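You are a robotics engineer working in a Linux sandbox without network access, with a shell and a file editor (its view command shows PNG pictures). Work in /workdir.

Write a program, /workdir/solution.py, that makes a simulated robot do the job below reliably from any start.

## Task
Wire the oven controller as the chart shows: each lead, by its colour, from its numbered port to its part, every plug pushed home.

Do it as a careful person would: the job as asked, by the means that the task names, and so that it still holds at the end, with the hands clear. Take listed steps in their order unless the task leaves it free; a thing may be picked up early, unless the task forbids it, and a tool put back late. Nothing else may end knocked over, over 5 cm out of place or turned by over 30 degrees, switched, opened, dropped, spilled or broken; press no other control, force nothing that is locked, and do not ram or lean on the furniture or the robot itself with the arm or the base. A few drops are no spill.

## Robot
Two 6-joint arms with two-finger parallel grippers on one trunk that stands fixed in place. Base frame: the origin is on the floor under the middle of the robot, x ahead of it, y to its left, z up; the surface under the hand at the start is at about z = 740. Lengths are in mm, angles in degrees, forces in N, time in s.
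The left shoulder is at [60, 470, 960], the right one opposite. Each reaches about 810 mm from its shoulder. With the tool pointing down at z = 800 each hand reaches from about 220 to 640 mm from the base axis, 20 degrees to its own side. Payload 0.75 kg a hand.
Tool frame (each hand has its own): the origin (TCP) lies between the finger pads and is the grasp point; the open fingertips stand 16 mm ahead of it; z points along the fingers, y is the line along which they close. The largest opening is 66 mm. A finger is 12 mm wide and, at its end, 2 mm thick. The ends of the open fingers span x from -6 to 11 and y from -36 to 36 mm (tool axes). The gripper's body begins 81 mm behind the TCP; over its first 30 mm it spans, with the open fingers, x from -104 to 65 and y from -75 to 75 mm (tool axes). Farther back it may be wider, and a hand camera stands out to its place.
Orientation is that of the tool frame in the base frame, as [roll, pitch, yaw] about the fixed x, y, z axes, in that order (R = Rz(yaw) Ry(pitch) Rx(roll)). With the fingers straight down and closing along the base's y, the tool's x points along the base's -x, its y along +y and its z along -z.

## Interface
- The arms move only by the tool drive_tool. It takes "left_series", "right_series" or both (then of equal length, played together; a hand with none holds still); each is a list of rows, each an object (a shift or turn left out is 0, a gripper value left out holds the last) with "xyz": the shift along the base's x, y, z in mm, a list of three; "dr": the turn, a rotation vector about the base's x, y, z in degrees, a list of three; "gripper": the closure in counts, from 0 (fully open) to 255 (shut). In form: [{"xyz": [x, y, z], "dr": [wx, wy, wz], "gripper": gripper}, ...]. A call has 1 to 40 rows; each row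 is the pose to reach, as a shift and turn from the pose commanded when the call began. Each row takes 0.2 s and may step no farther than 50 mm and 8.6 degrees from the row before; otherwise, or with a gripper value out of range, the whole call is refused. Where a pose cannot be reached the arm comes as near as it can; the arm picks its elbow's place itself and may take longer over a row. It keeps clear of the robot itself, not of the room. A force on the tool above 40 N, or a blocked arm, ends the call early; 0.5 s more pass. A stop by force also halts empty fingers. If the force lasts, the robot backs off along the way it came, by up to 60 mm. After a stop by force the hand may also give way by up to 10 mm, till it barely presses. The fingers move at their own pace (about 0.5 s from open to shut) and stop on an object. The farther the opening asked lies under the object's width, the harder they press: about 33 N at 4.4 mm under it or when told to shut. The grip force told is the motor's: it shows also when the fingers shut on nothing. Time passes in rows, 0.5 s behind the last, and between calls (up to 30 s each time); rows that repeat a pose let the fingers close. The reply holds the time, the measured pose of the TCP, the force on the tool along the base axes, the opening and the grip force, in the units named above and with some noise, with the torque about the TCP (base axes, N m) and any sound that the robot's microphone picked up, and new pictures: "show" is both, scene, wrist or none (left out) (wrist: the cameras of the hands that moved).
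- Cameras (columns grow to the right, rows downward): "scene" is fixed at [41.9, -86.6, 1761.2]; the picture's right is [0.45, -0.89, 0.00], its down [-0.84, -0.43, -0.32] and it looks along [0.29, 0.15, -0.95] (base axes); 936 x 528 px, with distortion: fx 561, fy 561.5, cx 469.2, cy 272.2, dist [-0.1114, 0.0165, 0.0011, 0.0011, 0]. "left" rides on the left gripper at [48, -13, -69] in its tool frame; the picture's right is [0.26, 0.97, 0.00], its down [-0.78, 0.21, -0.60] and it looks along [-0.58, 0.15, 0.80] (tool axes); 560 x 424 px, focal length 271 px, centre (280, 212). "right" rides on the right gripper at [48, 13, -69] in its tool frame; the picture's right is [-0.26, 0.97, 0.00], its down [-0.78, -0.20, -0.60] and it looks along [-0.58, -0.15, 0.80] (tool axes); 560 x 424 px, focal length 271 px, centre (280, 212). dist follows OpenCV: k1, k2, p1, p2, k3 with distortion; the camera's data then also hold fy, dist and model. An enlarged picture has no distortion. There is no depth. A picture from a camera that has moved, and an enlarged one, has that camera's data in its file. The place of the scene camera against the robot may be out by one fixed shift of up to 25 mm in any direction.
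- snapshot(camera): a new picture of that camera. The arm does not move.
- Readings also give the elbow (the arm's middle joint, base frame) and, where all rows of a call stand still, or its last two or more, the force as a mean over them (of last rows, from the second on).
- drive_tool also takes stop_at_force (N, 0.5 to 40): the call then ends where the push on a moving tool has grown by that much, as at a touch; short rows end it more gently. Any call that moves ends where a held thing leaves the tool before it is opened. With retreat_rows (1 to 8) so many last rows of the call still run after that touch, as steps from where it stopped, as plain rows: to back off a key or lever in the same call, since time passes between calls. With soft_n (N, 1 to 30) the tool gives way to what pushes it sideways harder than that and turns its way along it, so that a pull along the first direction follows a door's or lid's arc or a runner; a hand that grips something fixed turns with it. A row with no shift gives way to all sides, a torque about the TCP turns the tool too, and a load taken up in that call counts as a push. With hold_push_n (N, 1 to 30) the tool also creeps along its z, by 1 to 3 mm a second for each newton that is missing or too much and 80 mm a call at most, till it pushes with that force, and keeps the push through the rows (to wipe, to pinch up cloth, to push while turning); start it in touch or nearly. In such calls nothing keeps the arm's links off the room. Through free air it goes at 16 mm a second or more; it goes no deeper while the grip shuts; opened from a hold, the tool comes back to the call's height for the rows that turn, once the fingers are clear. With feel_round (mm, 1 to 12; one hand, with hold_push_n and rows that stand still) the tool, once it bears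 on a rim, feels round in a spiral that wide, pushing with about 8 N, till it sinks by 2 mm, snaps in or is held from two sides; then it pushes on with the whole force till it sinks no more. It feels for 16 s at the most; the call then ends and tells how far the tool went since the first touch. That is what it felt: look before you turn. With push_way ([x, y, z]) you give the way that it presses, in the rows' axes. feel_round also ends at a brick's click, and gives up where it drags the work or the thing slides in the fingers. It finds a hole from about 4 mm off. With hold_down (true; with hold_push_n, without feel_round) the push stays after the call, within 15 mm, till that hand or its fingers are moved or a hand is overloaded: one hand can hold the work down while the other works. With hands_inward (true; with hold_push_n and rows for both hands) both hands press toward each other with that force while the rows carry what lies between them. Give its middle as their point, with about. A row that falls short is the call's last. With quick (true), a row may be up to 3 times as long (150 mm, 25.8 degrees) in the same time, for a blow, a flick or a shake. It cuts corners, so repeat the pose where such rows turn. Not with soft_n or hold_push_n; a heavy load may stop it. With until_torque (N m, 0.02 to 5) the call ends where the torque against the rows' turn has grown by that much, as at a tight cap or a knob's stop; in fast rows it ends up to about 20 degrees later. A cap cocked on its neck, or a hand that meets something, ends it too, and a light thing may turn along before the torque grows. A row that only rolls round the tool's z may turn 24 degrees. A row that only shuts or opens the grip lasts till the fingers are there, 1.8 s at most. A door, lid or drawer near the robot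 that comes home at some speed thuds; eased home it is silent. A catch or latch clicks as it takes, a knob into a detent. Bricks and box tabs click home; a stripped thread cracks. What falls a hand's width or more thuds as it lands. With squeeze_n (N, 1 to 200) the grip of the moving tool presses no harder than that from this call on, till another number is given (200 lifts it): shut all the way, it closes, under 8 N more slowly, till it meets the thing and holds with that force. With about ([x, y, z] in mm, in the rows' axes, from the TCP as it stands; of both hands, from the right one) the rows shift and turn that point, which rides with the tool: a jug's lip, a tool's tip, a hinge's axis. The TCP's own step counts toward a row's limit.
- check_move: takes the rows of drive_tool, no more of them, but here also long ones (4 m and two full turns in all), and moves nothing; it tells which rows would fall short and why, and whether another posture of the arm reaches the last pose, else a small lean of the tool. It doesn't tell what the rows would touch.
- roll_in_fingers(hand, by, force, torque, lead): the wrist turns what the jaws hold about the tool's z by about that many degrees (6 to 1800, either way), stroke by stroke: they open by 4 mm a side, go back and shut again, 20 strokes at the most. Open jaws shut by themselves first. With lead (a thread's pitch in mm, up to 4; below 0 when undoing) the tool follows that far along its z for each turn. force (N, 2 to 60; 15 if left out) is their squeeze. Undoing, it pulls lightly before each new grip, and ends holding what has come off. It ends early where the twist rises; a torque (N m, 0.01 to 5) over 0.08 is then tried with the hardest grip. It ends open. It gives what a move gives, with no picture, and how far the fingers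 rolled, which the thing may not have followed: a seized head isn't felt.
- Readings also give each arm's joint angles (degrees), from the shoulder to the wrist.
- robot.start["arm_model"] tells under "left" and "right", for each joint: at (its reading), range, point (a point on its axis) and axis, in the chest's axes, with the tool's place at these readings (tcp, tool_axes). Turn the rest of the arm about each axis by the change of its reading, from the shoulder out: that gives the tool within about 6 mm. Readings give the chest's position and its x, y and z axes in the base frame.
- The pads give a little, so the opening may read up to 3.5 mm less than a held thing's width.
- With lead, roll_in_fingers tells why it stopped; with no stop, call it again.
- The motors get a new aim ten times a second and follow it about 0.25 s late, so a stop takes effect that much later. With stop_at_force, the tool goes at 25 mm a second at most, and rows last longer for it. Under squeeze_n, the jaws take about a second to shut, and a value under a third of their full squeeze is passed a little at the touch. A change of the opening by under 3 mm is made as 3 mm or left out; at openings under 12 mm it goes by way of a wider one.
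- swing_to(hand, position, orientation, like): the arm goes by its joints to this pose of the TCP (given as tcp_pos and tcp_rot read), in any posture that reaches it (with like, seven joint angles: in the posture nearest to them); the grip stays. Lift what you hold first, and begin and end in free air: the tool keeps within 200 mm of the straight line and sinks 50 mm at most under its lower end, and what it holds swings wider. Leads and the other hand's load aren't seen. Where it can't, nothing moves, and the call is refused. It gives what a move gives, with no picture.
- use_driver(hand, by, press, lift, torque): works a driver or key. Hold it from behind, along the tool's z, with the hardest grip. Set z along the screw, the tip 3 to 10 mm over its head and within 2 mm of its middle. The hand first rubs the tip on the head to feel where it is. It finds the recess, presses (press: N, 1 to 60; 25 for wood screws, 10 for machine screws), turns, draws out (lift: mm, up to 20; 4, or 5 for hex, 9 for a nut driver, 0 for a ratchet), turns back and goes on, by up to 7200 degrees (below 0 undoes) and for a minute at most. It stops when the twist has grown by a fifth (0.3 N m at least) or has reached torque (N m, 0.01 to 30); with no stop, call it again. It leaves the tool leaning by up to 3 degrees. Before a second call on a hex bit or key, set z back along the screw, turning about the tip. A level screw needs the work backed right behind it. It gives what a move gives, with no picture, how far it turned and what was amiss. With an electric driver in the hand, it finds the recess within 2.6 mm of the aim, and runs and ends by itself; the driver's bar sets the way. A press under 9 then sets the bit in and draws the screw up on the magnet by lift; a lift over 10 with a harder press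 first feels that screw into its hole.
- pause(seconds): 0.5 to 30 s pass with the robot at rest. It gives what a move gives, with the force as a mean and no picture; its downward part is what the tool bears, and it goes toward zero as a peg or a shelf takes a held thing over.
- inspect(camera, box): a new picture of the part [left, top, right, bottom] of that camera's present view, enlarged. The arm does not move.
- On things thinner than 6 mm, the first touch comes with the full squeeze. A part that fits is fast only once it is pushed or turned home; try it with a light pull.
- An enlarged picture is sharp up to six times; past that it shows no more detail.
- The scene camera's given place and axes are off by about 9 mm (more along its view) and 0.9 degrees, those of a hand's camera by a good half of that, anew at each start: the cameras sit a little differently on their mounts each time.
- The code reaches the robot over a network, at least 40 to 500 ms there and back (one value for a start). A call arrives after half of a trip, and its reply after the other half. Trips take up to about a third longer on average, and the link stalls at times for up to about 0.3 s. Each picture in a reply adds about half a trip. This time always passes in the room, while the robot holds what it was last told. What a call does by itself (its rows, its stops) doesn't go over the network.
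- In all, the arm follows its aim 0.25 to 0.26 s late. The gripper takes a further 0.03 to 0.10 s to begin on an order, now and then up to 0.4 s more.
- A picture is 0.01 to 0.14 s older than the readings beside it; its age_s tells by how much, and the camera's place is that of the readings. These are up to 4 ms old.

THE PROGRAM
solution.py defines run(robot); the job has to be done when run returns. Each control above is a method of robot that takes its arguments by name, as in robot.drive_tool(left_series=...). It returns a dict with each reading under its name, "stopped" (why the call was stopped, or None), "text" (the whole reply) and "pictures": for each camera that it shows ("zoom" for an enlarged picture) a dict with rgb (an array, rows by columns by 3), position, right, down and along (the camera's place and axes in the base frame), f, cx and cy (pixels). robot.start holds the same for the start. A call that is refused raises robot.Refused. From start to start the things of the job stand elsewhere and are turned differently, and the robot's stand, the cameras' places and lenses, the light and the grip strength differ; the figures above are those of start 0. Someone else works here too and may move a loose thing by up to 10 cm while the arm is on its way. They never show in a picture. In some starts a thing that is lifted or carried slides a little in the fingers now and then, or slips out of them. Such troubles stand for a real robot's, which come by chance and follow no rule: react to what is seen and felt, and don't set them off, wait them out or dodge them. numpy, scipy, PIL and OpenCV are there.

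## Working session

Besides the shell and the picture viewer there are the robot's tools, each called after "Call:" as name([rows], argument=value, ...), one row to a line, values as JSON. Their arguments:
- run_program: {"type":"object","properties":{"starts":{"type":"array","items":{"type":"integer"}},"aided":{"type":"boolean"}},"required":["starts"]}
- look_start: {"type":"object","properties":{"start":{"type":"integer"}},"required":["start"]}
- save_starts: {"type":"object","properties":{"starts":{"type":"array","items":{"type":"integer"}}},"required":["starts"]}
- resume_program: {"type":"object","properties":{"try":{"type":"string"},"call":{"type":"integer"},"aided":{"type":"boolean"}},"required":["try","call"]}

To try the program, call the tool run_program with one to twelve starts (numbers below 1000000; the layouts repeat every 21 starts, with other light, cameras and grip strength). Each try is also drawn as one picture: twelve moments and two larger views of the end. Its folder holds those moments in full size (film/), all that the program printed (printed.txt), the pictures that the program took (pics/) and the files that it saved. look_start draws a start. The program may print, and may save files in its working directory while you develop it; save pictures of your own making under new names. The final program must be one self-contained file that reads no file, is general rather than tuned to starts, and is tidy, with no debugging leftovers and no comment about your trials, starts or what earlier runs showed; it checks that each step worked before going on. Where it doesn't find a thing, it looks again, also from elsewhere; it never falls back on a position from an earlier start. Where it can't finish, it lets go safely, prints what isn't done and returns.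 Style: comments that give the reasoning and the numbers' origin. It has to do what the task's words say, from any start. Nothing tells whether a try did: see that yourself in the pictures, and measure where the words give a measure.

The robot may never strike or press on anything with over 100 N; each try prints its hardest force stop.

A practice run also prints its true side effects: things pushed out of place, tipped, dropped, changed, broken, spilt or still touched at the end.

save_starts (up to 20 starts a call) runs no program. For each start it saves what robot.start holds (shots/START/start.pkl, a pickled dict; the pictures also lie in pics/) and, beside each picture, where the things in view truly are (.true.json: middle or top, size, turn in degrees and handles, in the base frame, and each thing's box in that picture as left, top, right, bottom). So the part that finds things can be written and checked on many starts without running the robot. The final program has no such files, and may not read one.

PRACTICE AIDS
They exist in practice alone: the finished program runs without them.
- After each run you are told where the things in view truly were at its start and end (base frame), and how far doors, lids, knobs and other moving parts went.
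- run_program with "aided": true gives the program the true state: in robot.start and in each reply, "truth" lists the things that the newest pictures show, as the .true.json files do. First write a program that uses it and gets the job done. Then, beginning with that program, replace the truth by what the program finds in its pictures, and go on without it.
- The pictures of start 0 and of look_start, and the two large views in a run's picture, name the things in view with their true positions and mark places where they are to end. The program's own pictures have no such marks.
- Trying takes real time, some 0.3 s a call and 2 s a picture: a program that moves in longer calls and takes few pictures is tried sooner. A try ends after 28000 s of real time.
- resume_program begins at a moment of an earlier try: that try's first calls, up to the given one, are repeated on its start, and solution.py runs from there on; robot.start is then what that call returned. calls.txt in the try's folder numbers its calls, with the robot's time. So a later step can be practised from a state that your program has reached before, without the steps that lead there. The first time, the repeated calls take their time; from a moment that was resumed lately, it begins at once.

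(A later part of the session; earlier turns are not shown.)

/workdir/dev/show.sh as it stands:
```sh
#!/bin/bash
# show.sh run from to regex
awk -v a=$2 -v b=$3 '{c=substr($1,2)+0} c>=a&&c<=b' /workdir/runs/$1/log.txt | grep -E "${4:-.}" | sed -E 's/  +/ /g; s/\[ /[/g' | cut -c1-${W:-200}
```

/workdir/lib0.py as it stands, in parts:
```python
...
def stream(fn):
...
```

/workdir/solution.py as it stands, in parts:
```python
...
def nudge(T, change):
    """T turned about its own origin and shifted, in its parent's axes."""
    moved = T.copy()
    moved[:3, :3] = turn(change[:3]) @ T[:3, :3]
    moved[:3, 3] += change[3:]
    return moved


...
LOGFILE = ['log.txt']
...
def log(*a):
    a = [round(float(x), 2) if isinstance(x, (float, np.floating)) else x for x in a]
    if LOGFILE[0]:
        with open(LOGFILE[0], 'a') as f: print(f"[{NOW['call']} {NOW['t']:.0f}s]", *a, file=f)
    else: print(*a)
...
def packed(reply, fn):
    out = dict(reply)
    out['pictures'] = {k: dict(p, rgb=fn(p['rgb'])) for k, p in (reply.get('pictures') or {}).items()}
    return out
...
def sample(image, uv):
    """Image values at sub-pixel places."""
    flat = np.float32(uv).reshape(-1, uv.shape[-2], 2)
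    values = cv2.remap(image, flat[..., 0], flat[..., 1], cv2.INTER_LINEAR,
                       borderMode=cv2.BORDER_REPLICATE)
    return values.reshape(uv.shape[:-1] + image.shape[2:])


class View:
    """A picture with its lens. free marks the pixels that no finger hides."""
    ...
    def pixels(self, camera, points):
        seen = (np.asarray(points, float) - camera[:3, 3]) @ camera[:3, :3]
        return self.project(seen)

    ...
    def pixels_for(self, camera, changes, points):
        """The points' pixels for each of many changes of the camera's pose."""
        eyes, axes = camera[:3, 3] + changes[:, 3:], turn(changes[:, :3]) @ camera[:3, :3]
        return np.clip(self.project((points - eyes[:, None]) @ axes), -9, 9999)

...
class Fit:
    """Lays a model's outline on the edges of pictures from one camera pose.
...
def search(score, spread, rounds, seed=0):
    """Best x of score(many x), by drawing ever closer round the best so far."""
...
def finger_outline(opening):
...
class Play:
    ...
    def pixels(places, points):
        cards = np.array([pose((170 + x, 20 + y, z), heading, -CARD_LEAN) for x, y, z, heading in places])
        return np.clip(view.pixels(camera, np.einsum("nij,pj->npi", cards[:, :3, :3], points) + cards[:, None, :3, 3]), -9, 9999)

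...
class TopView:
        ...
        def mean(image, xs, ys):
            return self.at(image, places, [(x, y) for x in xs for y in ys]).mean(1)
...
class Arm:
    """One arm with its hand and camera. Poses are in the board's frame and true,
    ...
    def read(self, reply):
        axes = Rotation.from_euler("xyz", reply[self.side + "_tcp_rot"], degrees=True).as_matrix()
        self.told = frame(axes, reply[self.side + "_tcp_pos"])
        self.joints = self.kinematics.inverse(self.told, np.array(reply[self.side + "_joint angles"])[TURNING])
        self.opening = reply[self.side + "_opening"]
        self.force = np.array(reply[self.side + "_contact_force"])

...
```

Call:
run_program(starts=[22,25,28,32,33,34,35,36,37,38,39,40], aided=true)

```text
start 22: the program ran to its end; ended at 1160 s after 940 calls; force stops 2, the hardest at 40 N; side effects: none; picture: runs/016_start22/film.png
truly, at the start (base frame, mm): red lead middle [347.0, 306.0, 743.0]; red plug middle [445.0, 388.0, 747.0], turned -60.0 degrees; red plug middle [473.0, 346.0, 747.0], turned -67.0 degrees; white lead middle [313.0, 191.0, 744.0]; white plug middle [437.0, 204.0, 747.0], turned -99.0 degrees; white plug middle [448.0, 150.0, 747.0], turned -96.0 degrees; blue lead middle [334.0, 25.0, 743.0]; blue plug middle [462.0, 54.0, 747.0], turned -88.0 degrees; blue plug middle [463.0, 3.0, 747.0], turned -88.0 degrees; yellow lead middle [320.0, -137.0, 744.0]; yellow plug middle [430.0, -63.0, 747.0], turned -67.0 degrees; yellow plug middle [450.0, -110.0, 747.0], turned -67.0 degrees; green lead middle [340.0, -228.0, 744.0]; green plug middle [470.0, -238.0, 747.0], turned -107.0 degrees; green plug middle [455.0, -288.0, 747.0], turned -107.0 degrees
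truly, at the end (base frame, mm): red lead middle [432.0, -28.0, 758.0]; red plug middle [541.0, 120.0, 780.0], turned -90.0 degrees; red plug middle [541.0, -180.0, 780.0], turned -90.0 degrees; white lead middle [435.0, -116.0, 756.0]; blue lead middle [428.0, 68.0, 755.0]; blue plug middle [541.0, 200.0, 780.0], turned -90.0 degrees; yellow lead middle [469.0, 243.0, 772.0]; yellow plug middle [541.0, 305.0, 780.0], turned -90.0 degrees; yellow plug middle [541.0, 80.0, 780.0], turned -91.0 degrees; green lead middle [463.0, 305.0, 785.0]; green plug middle [541.0, 430.0, 780.0], turned -90.0 degrees; green plug middle [541.0, 160.0, 780.0], turned -90.0 degrees
All ten plugs are home.

start 25: the program ran to its end; ended at 1330 s after 798 calls; force stops 1, the hardest at 40 N; side effects: none; picture: runs/016_start25/film.png
truly, at the start (base frame, mm): red lead middle [341.0, 336.0, 743.0]; red plug middle [461.0, 287.0, 747.0], turned -124.0 degrees; red plug middle [433.0, 244.0, 747.0], turned -124.0 degrees; white lead middle [293.0, 124.0, 743.0]; white plug middle [424.0, 108.0, 747.0], turned -108.0 degrees; white plug middle [408.0, 59.0, 747.0], turned -108.0 degrees; blue lead middle [298.0, -126.0, 743.0]; blue plug middle [399.0, -45.0, 747.0], turned -62.0 degrees; blue plug middle [423.0, -90.0, 747.0], turned -61.0 degrees; yellow lead middle [291.0, -231.0, 744.0]; yellow plug middle [419.0, -186.0, 747.0], turned -84.0 degrees; yellow plug middle [421.0, -243.0, 747.0], turned -82.0 degrees; green lead middle [325.0, -364.0, 743.0]; green plug middle [448.0, -316.0, 747.0], turned -78.0 degrees; green plug middle [454.0, -369.0, 747.0], turned -83.0 degrees; wiring chart middle [745.0, 75.0, 873.0], turned -84.0 degrees
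truly, at the end (base frame, mm): red lead middle [382.0, -128.0, 757.0]; red plug middle [491.0, 20.0, 780.0], turned -90.0 degrees; red plug middle [491.0, -280.0, 780.0], turned -90.0 degrees; white lead middle [384.0, -218.0, 756.0]; white plug middle [491.0, -375.0, 780.0], turned -90.0 degrees; blue lead middle [380.0, -25.0, 755.0]; blue plug middle [491.0, 100.0, 780.0], turned -90.0 degrees; blue plug middle [491.0, -175.0, 780.0], turned -90.0 degrees; yellow lead middle [172.0, -40.0, 704.0]; yellow plug middle [283.0, 41.0, 747.0], turned -69.0 degrees; yellow plug middle [224.0, -139.0, 747.0], turned -154.0 degrees; green lead middle [376.0, 189.0, 757.0]; green plug middle [491.0, 330.0, 780.0], turned -90.0 degrees; green plug middle [491.0, 60.0, 780.0], turned -90.0 degrees
Trying again: neither hand can get at the yellow plugs
Trying again: neither hand can get at the yellow plugs
Trying again: neither hand can get at the yellow plugs
Trying again: neither hand can get at the yellow plugs
Trying again: neither hand can get at the yellow plugs
Trying again: neither hand can get at the yellow plugs
Trying again: neither hand can get at the yellow plugs
Trying again: neither hand can get at the yellow plugs
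Trying again: neither hand can get at the yellow plugs
Trying again: neither hand can get at the yellow plugs
Trying again: neither hand can get at the yellow plugs
Trying again: neither hand can get at the yellow plugs
Trying again: neither hand can get at the yellow plugs
Not done: no plug is known to be home in port 4, SONDA.

start 28: the program ran to its end; ended at 1370 s after 1042 calls; force stops 0; side effects: none; picture: runs/016_start28/film.png
truly, at the start (base frame, mm): red lead middle [317.0, 230.0, 743.0]; red plug middle [413.0, 319.0, 747.0], turned -58.0 degrees; red plug middle [440.0, 275.0, 747.0], turned -58.0 degrees; white lead middle [299.0, 86.0, 744.0]; white plug middle [402.0, 170.0, 747.0], turned -62.0 degrees; white plug middle [426.0, 124.0, 747.0], turned -61.0 degrees; blue lead middle [264.0, 104.0, 744.0]; blue plug middle [390.0, 57.0, 747.0], turned -121.0 degrees; blue plug middle [357.0, 19.0, 747.0], turned -121.0 degrees; yellow lead middle [322.0, -140.0, 743.0]; yellow plug middle [451.0, -169.0, 747.0], turned -114.0 degrees; yellow plug middle [430.0, -216.0, 747.0], turned -114.0 degrees; green lead middle [293.0, -333.0, 743.0]; green plug middle [414.0, -285.0, 747.0], turned -80.0 degrees; green plug middle [423.0, -336.0, 747.0], turned -80.0 degrees
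truly, at the end (base frame, mm): red lead middle [383.0, -127.0, 757.0]; white lead middle [414.0, -209.0, 770.0]; white plug middle [491.0, -60.0, 780.0], turned 91.0 degrees; white plug middle [491.0, -375.0, 780.0], turned -90.0 degrees; blue lead middle [399.0, -71.0, 759.0]; blue plug middle [491.0, 100.0, 780.0], turned -90.0 degrees; yellow lead middle [369.0, 85.0, 757.0]; yellow plug middle [491.0, 205.0, 780.0], turned -90.0 degrees; yellow plug middle [491.0, -20.0, 780.0], turned -90.0 degrees; green lead middle [379.0, 191.0, 761.0]; green plug middle [491.0, 330.0, 780.0], turned -90.0 degrees; green plug middle [491.0, 60.0, 780.0], turned -90.0 degrees
Trying again: the right hand was held back
Trying again: the right hand was held back
Trying again: the right hand was held back
Trying again: the right hand was held back
Trying again: the right hand was held back
Trying again: the right hand was held back
All ten plugs are home.

start 32: the program ran to its end; ended at 1065 s after 844 calls; force stops 2, the hardest at 40 N; side effects: none; picture: runs/016_start32/film.png
truly, at the start (base frame, mm): red lead middle [323.0, 230.0, 743.0]; red plug middle [423.0, 314.0, 747.0], turned -62.0 degrees; red plug middle [449.0, 269.0, 747.0], turned -62.0 degrees; white lead middle [312.0, 176.0, 745.0]; white plug middle [440.0, 145.0, 747.0], turned -114.0 degrees; white plug middle [421.0, 99.0, 747.0], turned -110.0 degrees; blue lead middle [324.0, 9.0, 743.0]; blue plug middle [447.0, -34.0, 747.0], turned -121.0 degrees; blue plug middle [421.0, -78.0, 747.0], turned -121.0 degrees; yellow lead middle [301.0, -144.0, 743.0]; yellow plug middle [430.0, -172.0, 747.0], turned -113.0 degrees; yellow plug middle [410.0, -219.0, 747.0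], turned -113.0 degrees; green lead middle [314.0, -292.0, 743.0]; green plug middle [444.0, -301.0, 747.0], turned -105.0 degrees; green plug middle [431.0, -351.0, 747.0], turned -105.0 degrees; wiring chart middle [748.0, 154.0, 873.0], turned -102.0 degrees
truly, at the end (base frame, mm): red lead middle [382.0, -128.0, 758.0]; red plug middle [491.0, 20.0, 780.0], turned -90.0 degrees; red plug middle [491.0, -280.0, 780.0], turned -90.0 degrees; white lead middle [384.0, -218.0, 756.0]; white plug middle [491.0, -60.0, 780.0], turned -90.0 degrees; white plug middle [491.0, -375.0, 780.0], turned -90.0 degrees; blue lead middle [378.0, -39.0, 755.0]; blue plug middle [491.0, -175.0, 780.0], turned -90.0 degrees; yellow lead middle [368.0, 87.0, 756.0]; yellow plug middle [491.0, 205.0, 780.0], turned -90.0 degrees; yellow plug middle [491.0, -20.0, 780.0], turned -90.0 degrees; green lead middle [376.0, 193.0, 758.0]; green plug middle [491.0, 330.0, 780.0], turned -90.0 degrees
All ten plugs are home.

start 33: the program ran to its end; ended at 1344 s after 1029 calls; force stops 1, the hardest at 40 N; side effects: none; picture: runs/016_start33/film.png
truly, at the start (base frame, mm): red lead middle [256.0, 330.0, 743.0]; red plug middle [380.0, 371.0, 747.0], turned -83.0 degrees; red plug middle [386.0, 319.0, 747.0], turned -83.0 degrees; white lead middle [291.0, 125.0, 743.0]; white plug middle [422.0, 139.0, 747.0], turned -95.0 degrees; white plug middle [418.0, 88.0, 747.0], turned -95.0 degrees; blue lead middle [288.0, -129.0, 745.0]; blue plug middle [393.0, -45.0, 747.0], turned -64.0 degrees; blue plug middle [412.0, -99.0, 747.0], turned -63.0 degrees; yellow lead middle [315.0, -217.0, 743.0]; yellow plug middle [449.0, -186.0,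 747.0], turned -89.0 degrees; yellow plug middle [441.0, -239.0, 747.0], turned -85.0 degrees; green lead middle [315.0, -259.0, 745.0]; green plug middle [438.0, -303.0, 747.0], turned -122.0 degrees; green plug middle [409.0, -347.0, 747.0], turned -122.0 degrees
truly, at the end (base frame, mm): red lead middle [399.0, -106.0, 763.0]; red plug middle [491.0, 20.0, 780.0], turned -90.0 degrees; red plug middle [491.0, -280.0, 780.0], turned -90.0 degrees; white lead middle [391.0, -196.0, 756.0]; white plug middle [491.0, -60.0, 780.0], turned -90.0 degrees; white plug middle [491.0, -375.0, 780.0], turned -90.0 degrees; blue lead middle [436.0, 9.0, 769.0]; blue plug middle [491.0, 100.0, 780.0], turned 90.0 degrees; blue plug middle [491.0, -175.0, 780.0], turned -90.0 degrees; yellow lead middle [418.0, 39.0, 759.0]; yellow plug middle [491.0, 205.0, 780.0], turned -90.0 degrees; yellow plug middle [491.0, -20.0, 780.0], turned 90.0 degrees; green lead middle [448.0, 187.0, 775.0]; green plug middle [491.0, 330.0, 780.0], turned -90.0 degrees; green plug middle [491.0, 60.0, 780.0], turned -90.0 degrees
Trying again: the right hand was held back
Trying again: the left hand was held back
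Trying again: the fingers closed to 1.9 mm, not on the green barrel
Trying again: the fingers closed to 0.0 mm, not on the green barrel
Trying again: the fingers closed to 0.0 mm, not on the green barrel
All ten plugs are home.

start 34: the program ran to its end; ended at 1172 s after 770 calls; force stops 0; side effects: none; picture: runs/016_start34/film.png
truly, at the start (base frame, mm): red lead middle [324.0, 409.0, 743.0]; red plug middle [443.0, 463.0, 747.0], turned -77.0 degrees; red plug middle [455.0, 413.0, 747.0], turned -77.0 degrees; white lead middle [374.0, 229.0, 743.0]; white plug middle [507.0, 222.0, 747.0], turned -104.0 degrees; white plug middle [494.0, 171.0, 747.0], turned -104.0 degrees; blue lead middle [338.0, 28.0, 743.0]; blue plug middle [440.0, 109.0, 747.0], turned -63.0 degrees; blue plug middle [463.0, 63.0, 747.0], turned -63.0 degrees; yellow lead middle [341.0, -110.0, 743.0]; yellow plug middle [433.0, -15.0, 747.0], turned -55.0 degrees; yellow plug middle [462.0, -57.0, 747.0], turned -55.0 degrees; green lead middle [260.0, -152.0, 742.0]; green plug middle [381.0, -203.0, 747.0], turned -121.0 degrees; green plug middle [352.0, -245.0, 747.0], turned -126.0 degrees
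truly, at the end (base frame, mm): red lead middle [432.0, -28.0, 757.0]; red plug middle [541.0, 120.0, 780.0], turned -90.0 degrees; white lead middle [434.0, -116.0, 756.0]; white plug middle [541.0, 40.0, 780.0], turned -90.0 degrees; blue lead middle [429.0, 71.0, 756.0]; blue plug middle [541.0, 200.0, 780.0], turned -90.0 degrees; blue plug middle [541.0, -75.0, 780.0], turned -90.0 degrees; yellow lead middle [417.0, 192.0, 757.0]; yellow plug middle [541.0, 305.0, 780.0], turned -90.0 degrees; yellow plug middle [541.0, 80.0, 780.0], turned -90.0 degrees; green lead middle [425.0, 292.0, 758.0]; green plug middle [541.0, 430.0, 780.0], turned -91.0 degrees; green plug middle [541.0, 160.0, 780.0], turned -90.0 degrees
All ten plugs are home.

start 35: the program ran to its end; ended at 1304 s after 1018 calls; force stops 0; side effects: none; picture: runs/016_start35/film.png
truly, at the start (base frame, mm): red lead middle [323.0, 191.0, 743.0]; red plug middle [420.0, 277.0, 747.0], turned -62.0 degrees; red plug middle [448.0, 230.0, 747.0], turned -65.0 degrees; white lead middle [356.0, 173.0, 744.0]; white plug middle [496.0, 175.0, 747.0], turned -104.0 degrees; white plug middle [469.0, 115.0, 747.0], turned -100.0 degrees; blue lead middle [298.0, 5.0, 743.0]; blue plug middle [427.0, 18.0, 747.0], turned -96.0 degrees; blue plug middle [422.0, -33.0, 747.0], turned -96.0 degrees; yellow lead middle [325.0, -199.0, 743.0]; yellow plug middle [440.0, -133.0, 747.0], turned -71.0 degrees; yellow plug middle [456.0, -181.0, 747.0], turned -71.0 degrees; green lead middle [361.0, -278.0, 744.0]; green plug middle [492.0, -280.0, 747.0], turned -102.0 degrees; green plug middle [481.0, -331.0, 747.0], turned -102.0 degrees
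truly, at the end (base frame, mm): red lead middle [435.0, -136.0, 757.0]; red plug middle [541.0, -280.0, 780.0], turned -90.0 degrees; white lead middle [435.0, -212.0, 757.0]; white plug middle [541.0, -60.0, 780.0], turned -90.0 degrees; white plug middle [541.0, -375.0, 780.0], turned -90.0 degrees; blue lead middle [429.0, -38.0, 755.0]; yellow lead middle [425.0, 64.0, 756.0]; yellow plug middle [541.0, -20.0, 780.0], turned -90.0 degrees; green lead middle [427.0, 205.0, 757.0]; green plug middle [541.0, 330.0, 780.0], turned -90.0 degrees
All ten plugs are home.

start 36: the program ran to its end; ended at 1069 s after 808 calls; force stops 0; side effects: none; picture: runs/016_start36/film.png
truly, at the start (base frame, mm): red lead middle [281.0, 380.0, 742.0]; red plug middle [412.0, 380.0, 747.0], turned -101.0 degrees; red plug middle [402.0, 330.0, 747.0], turned -101.0 degrees; white lead middle [326.0, 115.0, 743.0]; white plug middle [435.0, 191.0, 747.0], turned -67.0 degrees; white plug middle [454.0, 143.0, 747.0], turned -65.0 degrees; blue lead middle [359.0, 46.0, 744.0]; blue plug middle [484.0, 85.0, 747.0], turned -84.0 degrees; blue plug middle [489.0, 33.0, 747.0], turned -84.0 degrees; yellow lead middle [343.0, -79.0, 743.0]; yellow plug middle [461.0, -20.0, 747.0], turned -75.0 degrees; yellow plug middle [475.0, -70.0, 747.0], turned -75.0 degrees; green lead middle [326.0, -333.0, 743.0]; green plug middle [443.0, -274.0, 747.0], turned -75.0 degrees; green plug middle [457.0, -324.0, 747.0], turned -75.0 degrees
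truly, at the end (base frame, mm): red lead middle [433.0, -78.0, 756.0]; red plug middle [541.0, 70.0, 780.0], turned -90.0 degrees; red plug middle [541.0, -230.0, 780.0], turned -90.0 degrees; white lead middle [454.0, -151.0, 763.0]; white plug middle [541.0, -10.0, 780.0], turned 90.0 degrees; white plug middle [541.0, -325.0, 780.0], turned -88.0 degrees; blue lead middle [449.0, -24.0, 757.0]; blue plug middle [541.0, 150.0, 780.0], turned -89.0 degrees; blue plug middle [541.0, -125.0, 780.0], turned -90.0 degrees; yellow lead middle [417.0, 144.0, 756.0]; yellow plug middle [541.0, 255.0, 780.0], turned -90.0 degrees; yellow plug middle [541.0, 30.0, 780.0], turned -90.0 degrees; green lead middle [425.0, 242.0, 759.0]; green plug middle [541.0, 380.0, 780.0], turned -91.0 degrees; green plug middle [541.0, 110.0, 780.0], turned -90.0 degrees
All ten plugs are home.

start 37: the program ran to its end; ended at 23 s after 22 calls; force stops 0; side effects: none; picture: runs/016_start37/film.png
truly, at the start (base frame, mm): red lead middle [346.0, 442.0, 743.0]; red plug middle [470.0, 483.0, 747.0], turned -83.0 degrees; red plug middle [477.0, 432.0, 747.0], turned -83.0 degrees; white lead middle [321.0, 181.0, 744.0]; white plug middle [450.0, 218.0, 747.0], turned -82.0 degrees; white plug middle [451.0, 165.0, 747.0], turned -87.0 degrees; blue lead middle [325.0, 134.0, 744.0]; blue plug middle [454.0, 96.0, 747.0], turned -114.0 degrees; blue plug middle [425.0, 61.0, 747.0], turned -113.0 degrees; yellow lead middle [395.0, -104.0, 743.0]; yellow plug middle [488.0, -9.0, 747.0], turned -56.0 degrees; yellow plug middle [516.0, -52.0, 747.0], turned -55.0 degrees; green lead middle [362.0, -327.0, 743.0]; green plug middle [471.0, -256.0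, 747.0], turned -69.0 degrees; green plug middle [490.0, -304.0, 747.0], turned -69.0 degrees
truly, at the end (base frame, mm): red lead middle [346.0, 442.0, 743.0]; red plug middle [470.0, 483.0, 747.0], turned -83.0 degrees; red plug middle [477.0, 432.0, 747.0], turned -83.0 degrees; white lead middle [321.0, 181.0, 744.0]; white plug middle [450.0, 218.0, 747.0], turned -82.0 degrees; white plug middle [451.0, 165.0, 747.0], turned -87.0 degrees; blue lead middle [325.0, 134.0, 744.0]; blue plug middle [454.0, 96.0, 747.0], turned -114.0 degrees; blue plug middle [425.0, 61.0, 747.0], turned -113.0 degrees; yellow lead middle [395.0, -104.0, 743.0]; yellow plug middle [488.0, -9.0, 747.0], turned -56.0 degrees; yellow plug middle [516.0, -52.0, 747.0], turned -55.0 degrees; green lead middle [362.0, -327.0, 743.0]; green plug middle [471.0, -256.0, 747.0], turned -69.0 degrees; green plug middle [490.0, -304.0, 747.0], turned -69.0 degrees
Giving up: the board was not found
Not done: no plug is known to be home in port 1, port 2, port 3, port 4, port 5, FONTE, SONDA, GAS, FAISCA, ALARME.

start 38: the program ran to its end; ended at 1366 s after 1100 calls; force stops 0; side effects: none; picture: runs/016_start38/film.png
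truly, at the start (base frame, mm): red lead middle [318.0, 220.0, 743.0]; red plug middle [427.0, 291.0, 747.0], turned -68.0 degrees; red plug middle [447.0, 243.0, 747.0], turned -68.0 degrees; white lead middle [283.0, 164.0, 744.0]; white plug middle [416.0, 154.0, 747.0], turned -104.0 degrees; white plug middle [401.0, 104.0, 747.0], turned -106.0 degrees; blue lead middle [310.0, -102.0, 743.0]; blue plug middle [400.0, -12.0, 747.0], turned -59.0 degrees; blue plug middle [434.0, -52.0, 747.0], turned -58.0 degrees; yellow lead middle [322.0, -120.0, 744.0]; yellow plug middle [460.0, -137.0, 747.0], turned -101.0 degrees; yellow plug middle [429.0, -191.0, 747.0], turned -115.0 degrees; green lead middle [314.0, -391.0, 743.0]; green plug middle [414.0, -306.0, 747.0], turned -61.0 degrees; green plug middle [439.0, -352.0, 747.0], turned -61.0 degrees
truly, at the end (base frame, mm): red lead middle [443.0, -129.0, 777.0]; red plug middle [491.0, -280.0, 780.0], turned -91.0 degrees; white lead middle [434.0, -186.0, 778.0]; white plug middle [491.0, -60.0, 780.0], turned -90.0 degrees; white plug middle [491.0, -375.0, 780.0], turned -91.0 degrees; blue lead middle [400.0, -19.0, 764.0]; blue plug middle [491.0, -175.0, 780.0], turned -90.0 degrees; yellow lead middle [447.0, 57.0, 780.0]; green lead middle [376.0, 193.0, 757.0]; green plug middle [491.0, 330.0, 780.0], turned -90.0 degrees
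All ten plugs are home.

start 39: the program ran to its end; ended at 1674 s after 1285 calls; force stops 3, the hardest at 41 N; side effects: none; picture: runs/016_start39/film.png
truly, at the start (base frame, mm): red lead middle [314.0, 342.0, 743.0]; red plug middle [427.0, 408.0, 747.0], turned -71.0 degrees; red plug middle [443.0, 359.0, 747.0], turned -71.0 degrees; white lead middle [359.0, 185.0, 743.0]; white plug middle [467.0, 262.0, 747.0], turned -66.0 degrees; white plug middle [488.0, 215.0, 747.0], turned -66.0 degrees; blue lead middle [350.0, 15.0, 744.0]; blue plug middle [425.0, 111.0, 747.0], turned -54.0 degrees; blue plug middle [486.0, 65.0, 747.0], turned -61.0 degrees; yellow lead middle [337.0, -17.0, 743.0]; yellow plug middle [464.0, -56.0, 747.0], turned -119.0 degrees; yellow plug middle [439.0, -102.0, 747.0], turned -118.0 degrees; green lead middle [298.0, -261.0, 743.0]; green plug middle [427.0, -279.0, 747.0], turned -109.0 degrees; green plug middle [410.0, -328.0, 747.0], turned -109.0 degrees
truly, at the end (base frame, mm): red lead middle [434.0, -82.0, 755.0]; red plug middle [541.0, 70.0, 780.0], turned -90.0 degrees; red plug middle [541.0, -230.0, 780.0], turned -90.0 degrees; white lead middle [434.0, -165.0, 756.0]; white plug middle [541.0, -10.0, 780.0], turned -90.0 degrees; white plug middle [541.0, -325.0, 780.0], turned -90.0 degrees; blue lead middle [438.0, -13.0, 756.0]; blue plug middle [541.0, 150.0, 780.0], turned -90.0 degrees; blue plug middle [541.0, -125.0, 780.0], turned -90.0 degrees; yellow lead middle [482.0, 110.0, 775.0]; yellow plug middle [541.0, 255.0, 780.0], turned 90.0 degrees; yellow plug middle [540.0, 30.0, 780.0], turned 90.0 degrees; green lead middle [426.0, 244.0, 756.0]; green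 plug middle [541.0, 380.0, 780.0], turned -90.0 degrees; green plug middle [540.0, 110.0, 780.0], turned -90.0 degrees
Trying again: the yellow plug has shifted too far in the fingers
All ten plugs are home.

start 40: the program ran to its end; ended at 2032 s after 1227 calls; force stops 0; side effects: none; picture: runs/016_start40/film.png
truly, at the start (base frame, mm): red lead middle [259.0, 356.0, 741.0]; red plug middle [387.0, 380.0, 747.0], turned -91.0 degrees; red plug middle [386.0, 330.0, 747.0], turned -91.0 degrees; white lead middle [333.0, 173.0, 744.0]; white plug middle [460.0, 210.0, 747.0], turned -86.0 degrees; white plug middle [465.0, 158.0, 747.0], turned -85.0 degrees; blue lead middle [372.0, 76.0, 743.0]; blue plug middle [501.0, 96.0, 747.0], turned -94.0 degrees; blue plug middle [499.0, 44.0, 747.0], turned -92.0 degrees; yellow lead middle [301.0, -115.0, 744.0]; yellow plug middle [396.0, -24.0, 747.0], turned -55.0 degrees; yellow plug middle [426.0, -66.0, 747.0], turned -55.0 degrees; green lead middle [305.0, -199.0, 744.0]; green plug middle [435.0, -206.0, 747.0], turned -105.0 degrees; green plug middle [423.0, -257.0, 747.0], turned -104.0 degrees
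truly, at the end (base frame, mm): red lead middle [432.0, -28.0, 758.0]; red plug middle [541.0, 120.0, 780.0], turned -90.0 degrees; red plug middle [541.0, -180.0, 780.0], turned -90.0 degrees; white lead middle [434.0, -117.0, 756.0]; white plug middle [541.0, 40.0, 780.0], turned -90.0 degrees; white plug middle [541.0, -275.0, 780.0], turned -90.0 degrees; blue lead middle [429.0, 58.0, 754.0]; blue plug middle [541.0, 200.0, 780.0], turned -90.0 degrees; blue plug middle [541.0, -75.0, 780.0], turned -90.0 degrees; yellow lead middle [426.0, 166.0, 756.0]; yellow plug middle [541.0, 305.0, 780.0], turned -90.0 degrees; yellow plug middle [541.0, 80.0, 780.0], turned -90.0 degrees; green lead middle [433.0, 316.0, 759.0]; green plug middle [541.0, 430.0, 780.0], turned -90.0 degrees; green plug middle [541.0, 160.0, 780.0], turned -90.0 degrees
Trying again: the white plug does not sit well in the fingers
All ten plugs are home.
```

```bash
cd /workdir; W=150 dev/show.sh 016_start37 0 30 'locate|mount'; python - <<'EOF'
import sys; sys.path.insert(0,'/workdir'); from lib0 import *
T=stream('/workdir/runs/016_start37/tape.pkl')
print([(n,t[0],list(t[2]['pictures'])) for n,t in enumerate(T)])
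ims=[cv2.imdecode(T[n][2]['pictures'][k]['rgb'],1)[...,::-1] for n,k in ((0,'scene'),(0,'left'),(0,'right'))]
ims+=[cv2.imdecode(list(t[2]['pictures'].values())[0]['rgb'],1)[...,::-1] for t in T[3:] if t[2]['pictures']][:3]
ims=[cv2.resize(i,(int(i.shape[1]*330/i.shape[0]),330)) for i in ims]
cv2.imwrite('/workdir/tmp/m.png',np.vstack([cv2.copyMakeBorder(r:=np.hstack(ims[k:k+3]),0,0,0,1700-r.shape[1],0) for k in (0,3)]))
EOF
```

```text
[1 0s] mount [-0.13 -0.03 -0.78 5.95 2.32 -7.36] 98 0.98
[1 0s] locate left [0.72 0.4 -0.54 17.49 9.77 0.2 ] 260 0.97 True 1
[2 0s] mount [0.08 0.47 0.25 -11.81 1.13 3.9 ] 63 0.63
[6 6s] mount [-0.16 -0.04 -0.79 5.94 2.24 -7.3 ] 100 1.0
[6 6s] locate left [0.45 0.43 -0.62 15.42 11.21 -0.65] 243 0.98 True 1
[7 6s] mount [-0.08 0.3 -0.25 -7.7 -5.87 -5.31] 45 0.45
[11 10s] mount [-0.16 -0.03 -0.8 5.93 2.25 -7.3 ] 100 1.0
[11 10s] locate left [0.54 0.23 -0.56 16.77 10.95 0.02] 283 0.98 True 1
[12 10s] mount [-0.07 0.33 -0.4 -7.23 -6.39 -7.01] 46 0.46
[16 15s] mount [-0.1 -0.06 -0.76 5.99 2.37 -7.33] 98 0.98
[16 15s] locate left [0.61 0.19 -0.51 17.54 11.23 -0.11] 314 0.97 True 1
[17 15s] mount [0.4 0.57 -0.82 -11.48 -3.75 3.54] 61 0.61
[(0, 'start', ['scene', 'right', 'left']), (1, 'snapshot', ['left']), (2, 'snapshot', ['right']), (3, 'drive_tool', []), (4, 'drive_tool', []), (5, 'snapshot', ['scene']), (6, 'snapshot', ['left']), (7, 'snapshot', ['right']), (8, 'drive_tool', []), (9, 'drive_tool', []), (10, 'snapshot', ['scene']), (11, 'snapshot', ['left']), (12, 'snapshot', ['right']), (13, 'drive_tool', []), (14, 'drive_tool', []), (15, 'snapshot', ['scene']), (16, 'snapshot', ['left']), (17, 'snapshot', ['right']), (18, 'drive_tool', []), (19, 'drive_tool', []), (20, 'snapshot', ['scene']), (21, 'drive_tool', []), (22, 'drive_tool', [])]
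```

View /workdir/tmp/m.png

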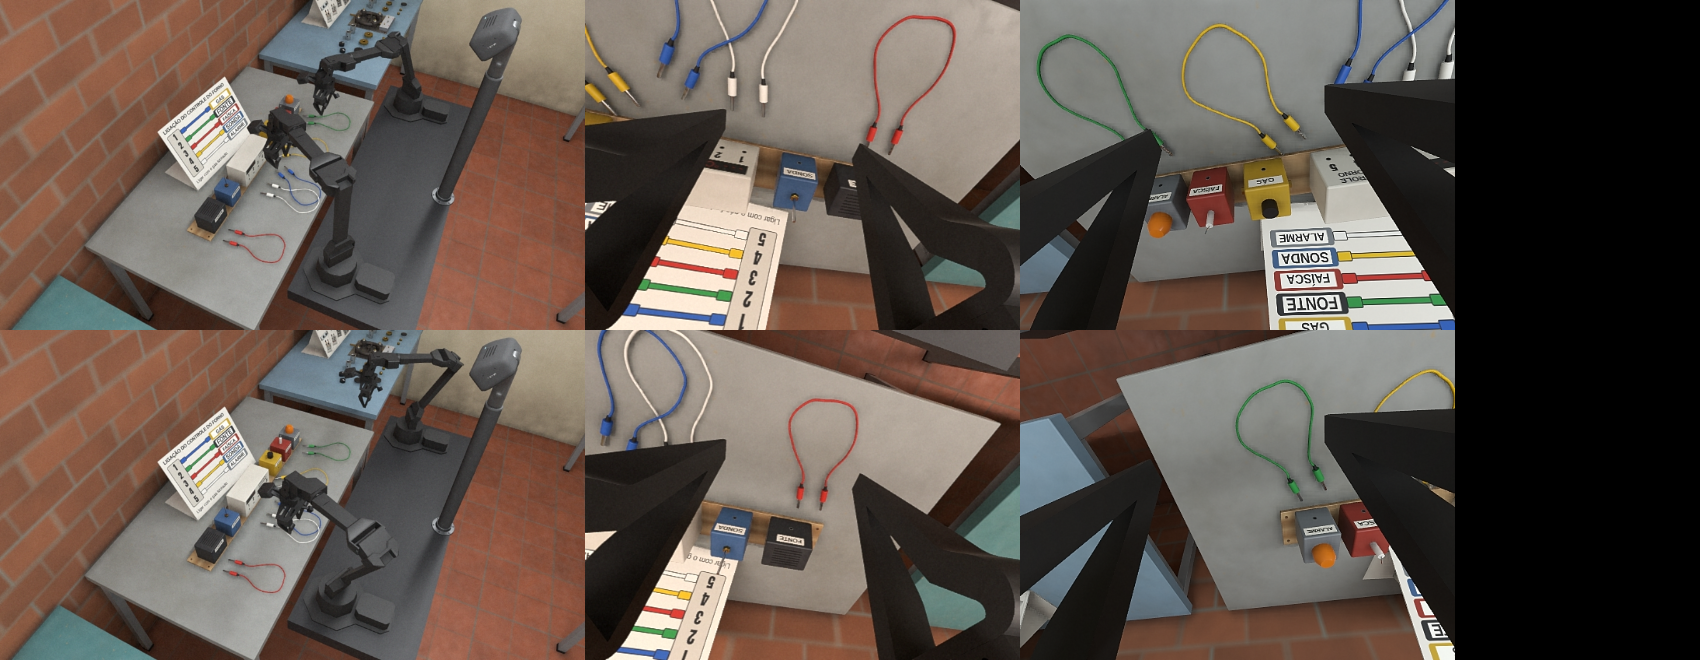

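```bash
cd /workdir && cat > dev/t55.py <<'EOF'
import sys,pickle,time; sys.path.insert(0,'.'); from lib0 import stream
exec(open('solution.py').read()); LOGFILE[0]=None
T=stream('runs/016_start37/tape.pkl'); un=lambda r:packed(r,lambda b:cv2.imdecode(b,1))
class R: start=un(T[0][2])
arm=Arm(R(),'right'); ims=[]
for n in (2,7):
    view=View(un(T[n][2])['pictures']['right']); model=finger_outline(66); br=np.log(view.rgb.mean(2)+20); nominal=arm.nominal
    def contrast(x):
        o,i=(sample(br,view.pixels_for(nominal,x,p)) for p in (model[0]+model[2],model[0]-model[2])); return np.clip(o-i,-.5,.5).sum(1)
    for seed in range(3):
        sp=np.array([.6,.6,.6,8,8,8]); x,s=search(contrast,sp,[(1,10000),(.4,3000),(.15,1000),(.05,500)],seed)
        f=Fit([view],lambda e:model,lambda x:nudge(nominal,x),np.diag(sp**2),(4,3,2,2),x); print(n,x,s,f.x,f.found,f.share)
    im=cv2.resize(np.uint8(view.rgb)[...,::-1],None,fx=1.4,fy=1.4)
    for c,M in(((0,255,0),nudge(nominal,f.x)),((0,0,255),nominal)):
        for u in view.pixels(M,model[0]): cv2.circle(im,tuple(np.int32(u*1.4)),1,c,-1)
    ims.append(im)
cv2.imwrite('tmp/m.png',np.hstack(ims))
EOF
python dev/t55.py
```

```text
2 [  0.28   0.37  -0.38 -12.98  -2.22   9.94] 49.3791 [ -0.18   0.52  -0.46 -13.37  -2.46   9.97] 99 0.99
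2 [  0.69   0.09  -0.45 -12.93  -1.53  10.56] 49.573105 [ -0.18   0.52  -0.47 -13.37  -2.46   9.97] 99 0.99
2 [ -0.15   0.14  -0.52 -12.87  -2.59  10.82] 49.35994 [ -0.18   0.52  -0.46 -13.37  -2.46   9.97] 99 0.99
7 [  0.19  -0.13  -0.72 -12.68  -2.26   9.59] 37.30361 [ -0.01   0.59  -0.56 -12.94  -2.76   8.35] 70 0.7
7 [ -0.13   0.43  -0.26 -13.    -2.61   9.54] 36.135643 [ -0.01   0.59  -0.55 -12.95  -2.75   8.35] 70 0.7
7 [  0.48  -0.6   -0.7  -12.43  -2.3   10.63] 38.02114 [ -0.01   0.59  -0.55 -12.94  -2.76   8.35] 70 0.7
```

Call:
save_starts(starts=[105,106,107,108,109,110,111,112,113,114,115,116,117,118,119,120,121,122,123,124])

```text
shots/105: start.pkl, pics/000_scene.true.json, pics/000_right.true.json, pics/000_left.true.json
shots/106: start.pkl, pics/000_scene.true.json, pics/000_right.true.json, pics/000_left.true.json
shots/107: start.pkl, pics/000_scene.true.json, pics/000_right.true.json, pics/000_left.true.json
shots/108: start.pkl, pics/000_scene.true.json, pics/000_right.true.json, pics/000_left.true.json
shots/109: start.pkl, pics/000_scene.true.json, pics/000_right.true.json, pics/000_left.true.json
shots/110: start.pkl, pics/000_scene.true.json, pics/000_right.true.json, pics/000_left.true.json
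shots/111: start.pkl, pics/000_scene.true.json, pics/000_right.true.json, pics/000_left.true.json
shots/112: start.pkl, pics/000_scene.true.json, pics/000_right.true.json, pics/000_left.true.json
shots/113: start.pkl, pics/000_scene.true.json, pics/000_right.true.json, pics/000_left.true.json
shots/114: start.pkl, pics/000_scene.true.json, pics/000_right.true.json, pics/000_left.true.json
shots/115: start.pkl, pics/000_scene.true.json, pics/000_right.true.json, pics/000_left.true.json
shots/116: start.pkl, pics/000_scene.true.json, pics/000_right.true.json, pics/000_left.true.json
shots/117: start.pkl, pics/000_scene.true.json, pics/000_right.true.json, pics/000_left.true.json
shots/118: start.pkl, pics/000_scene.true.json, pics/000_right.true.json, pics/000_left.true.json
shots/119: start.pkl, pics/000_scene.true.json, pics/000_right.true.json, pics/000_left.true.json
shots/120: start.pkl, pics/000_scene.true.json, pics/000_right.true.json, pics/000_left.true.json
shots/121: start.pkl, pics/000_scene.true.json, pics/000_right.true.json, pics/000_left.true.json
shots/122: start.pkl, pics/000_scene.true.json, pics/000_right.true.json, pics/000_left.true.json
shots/123: start.pkl, pics/000_scene.true.json, pics/000_right.true.json, pics/000_left.true.json
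shots/124: start.pkl, pics/000_scene.true.json, pics/000_right.true.json, pics/000_left.true.json
```

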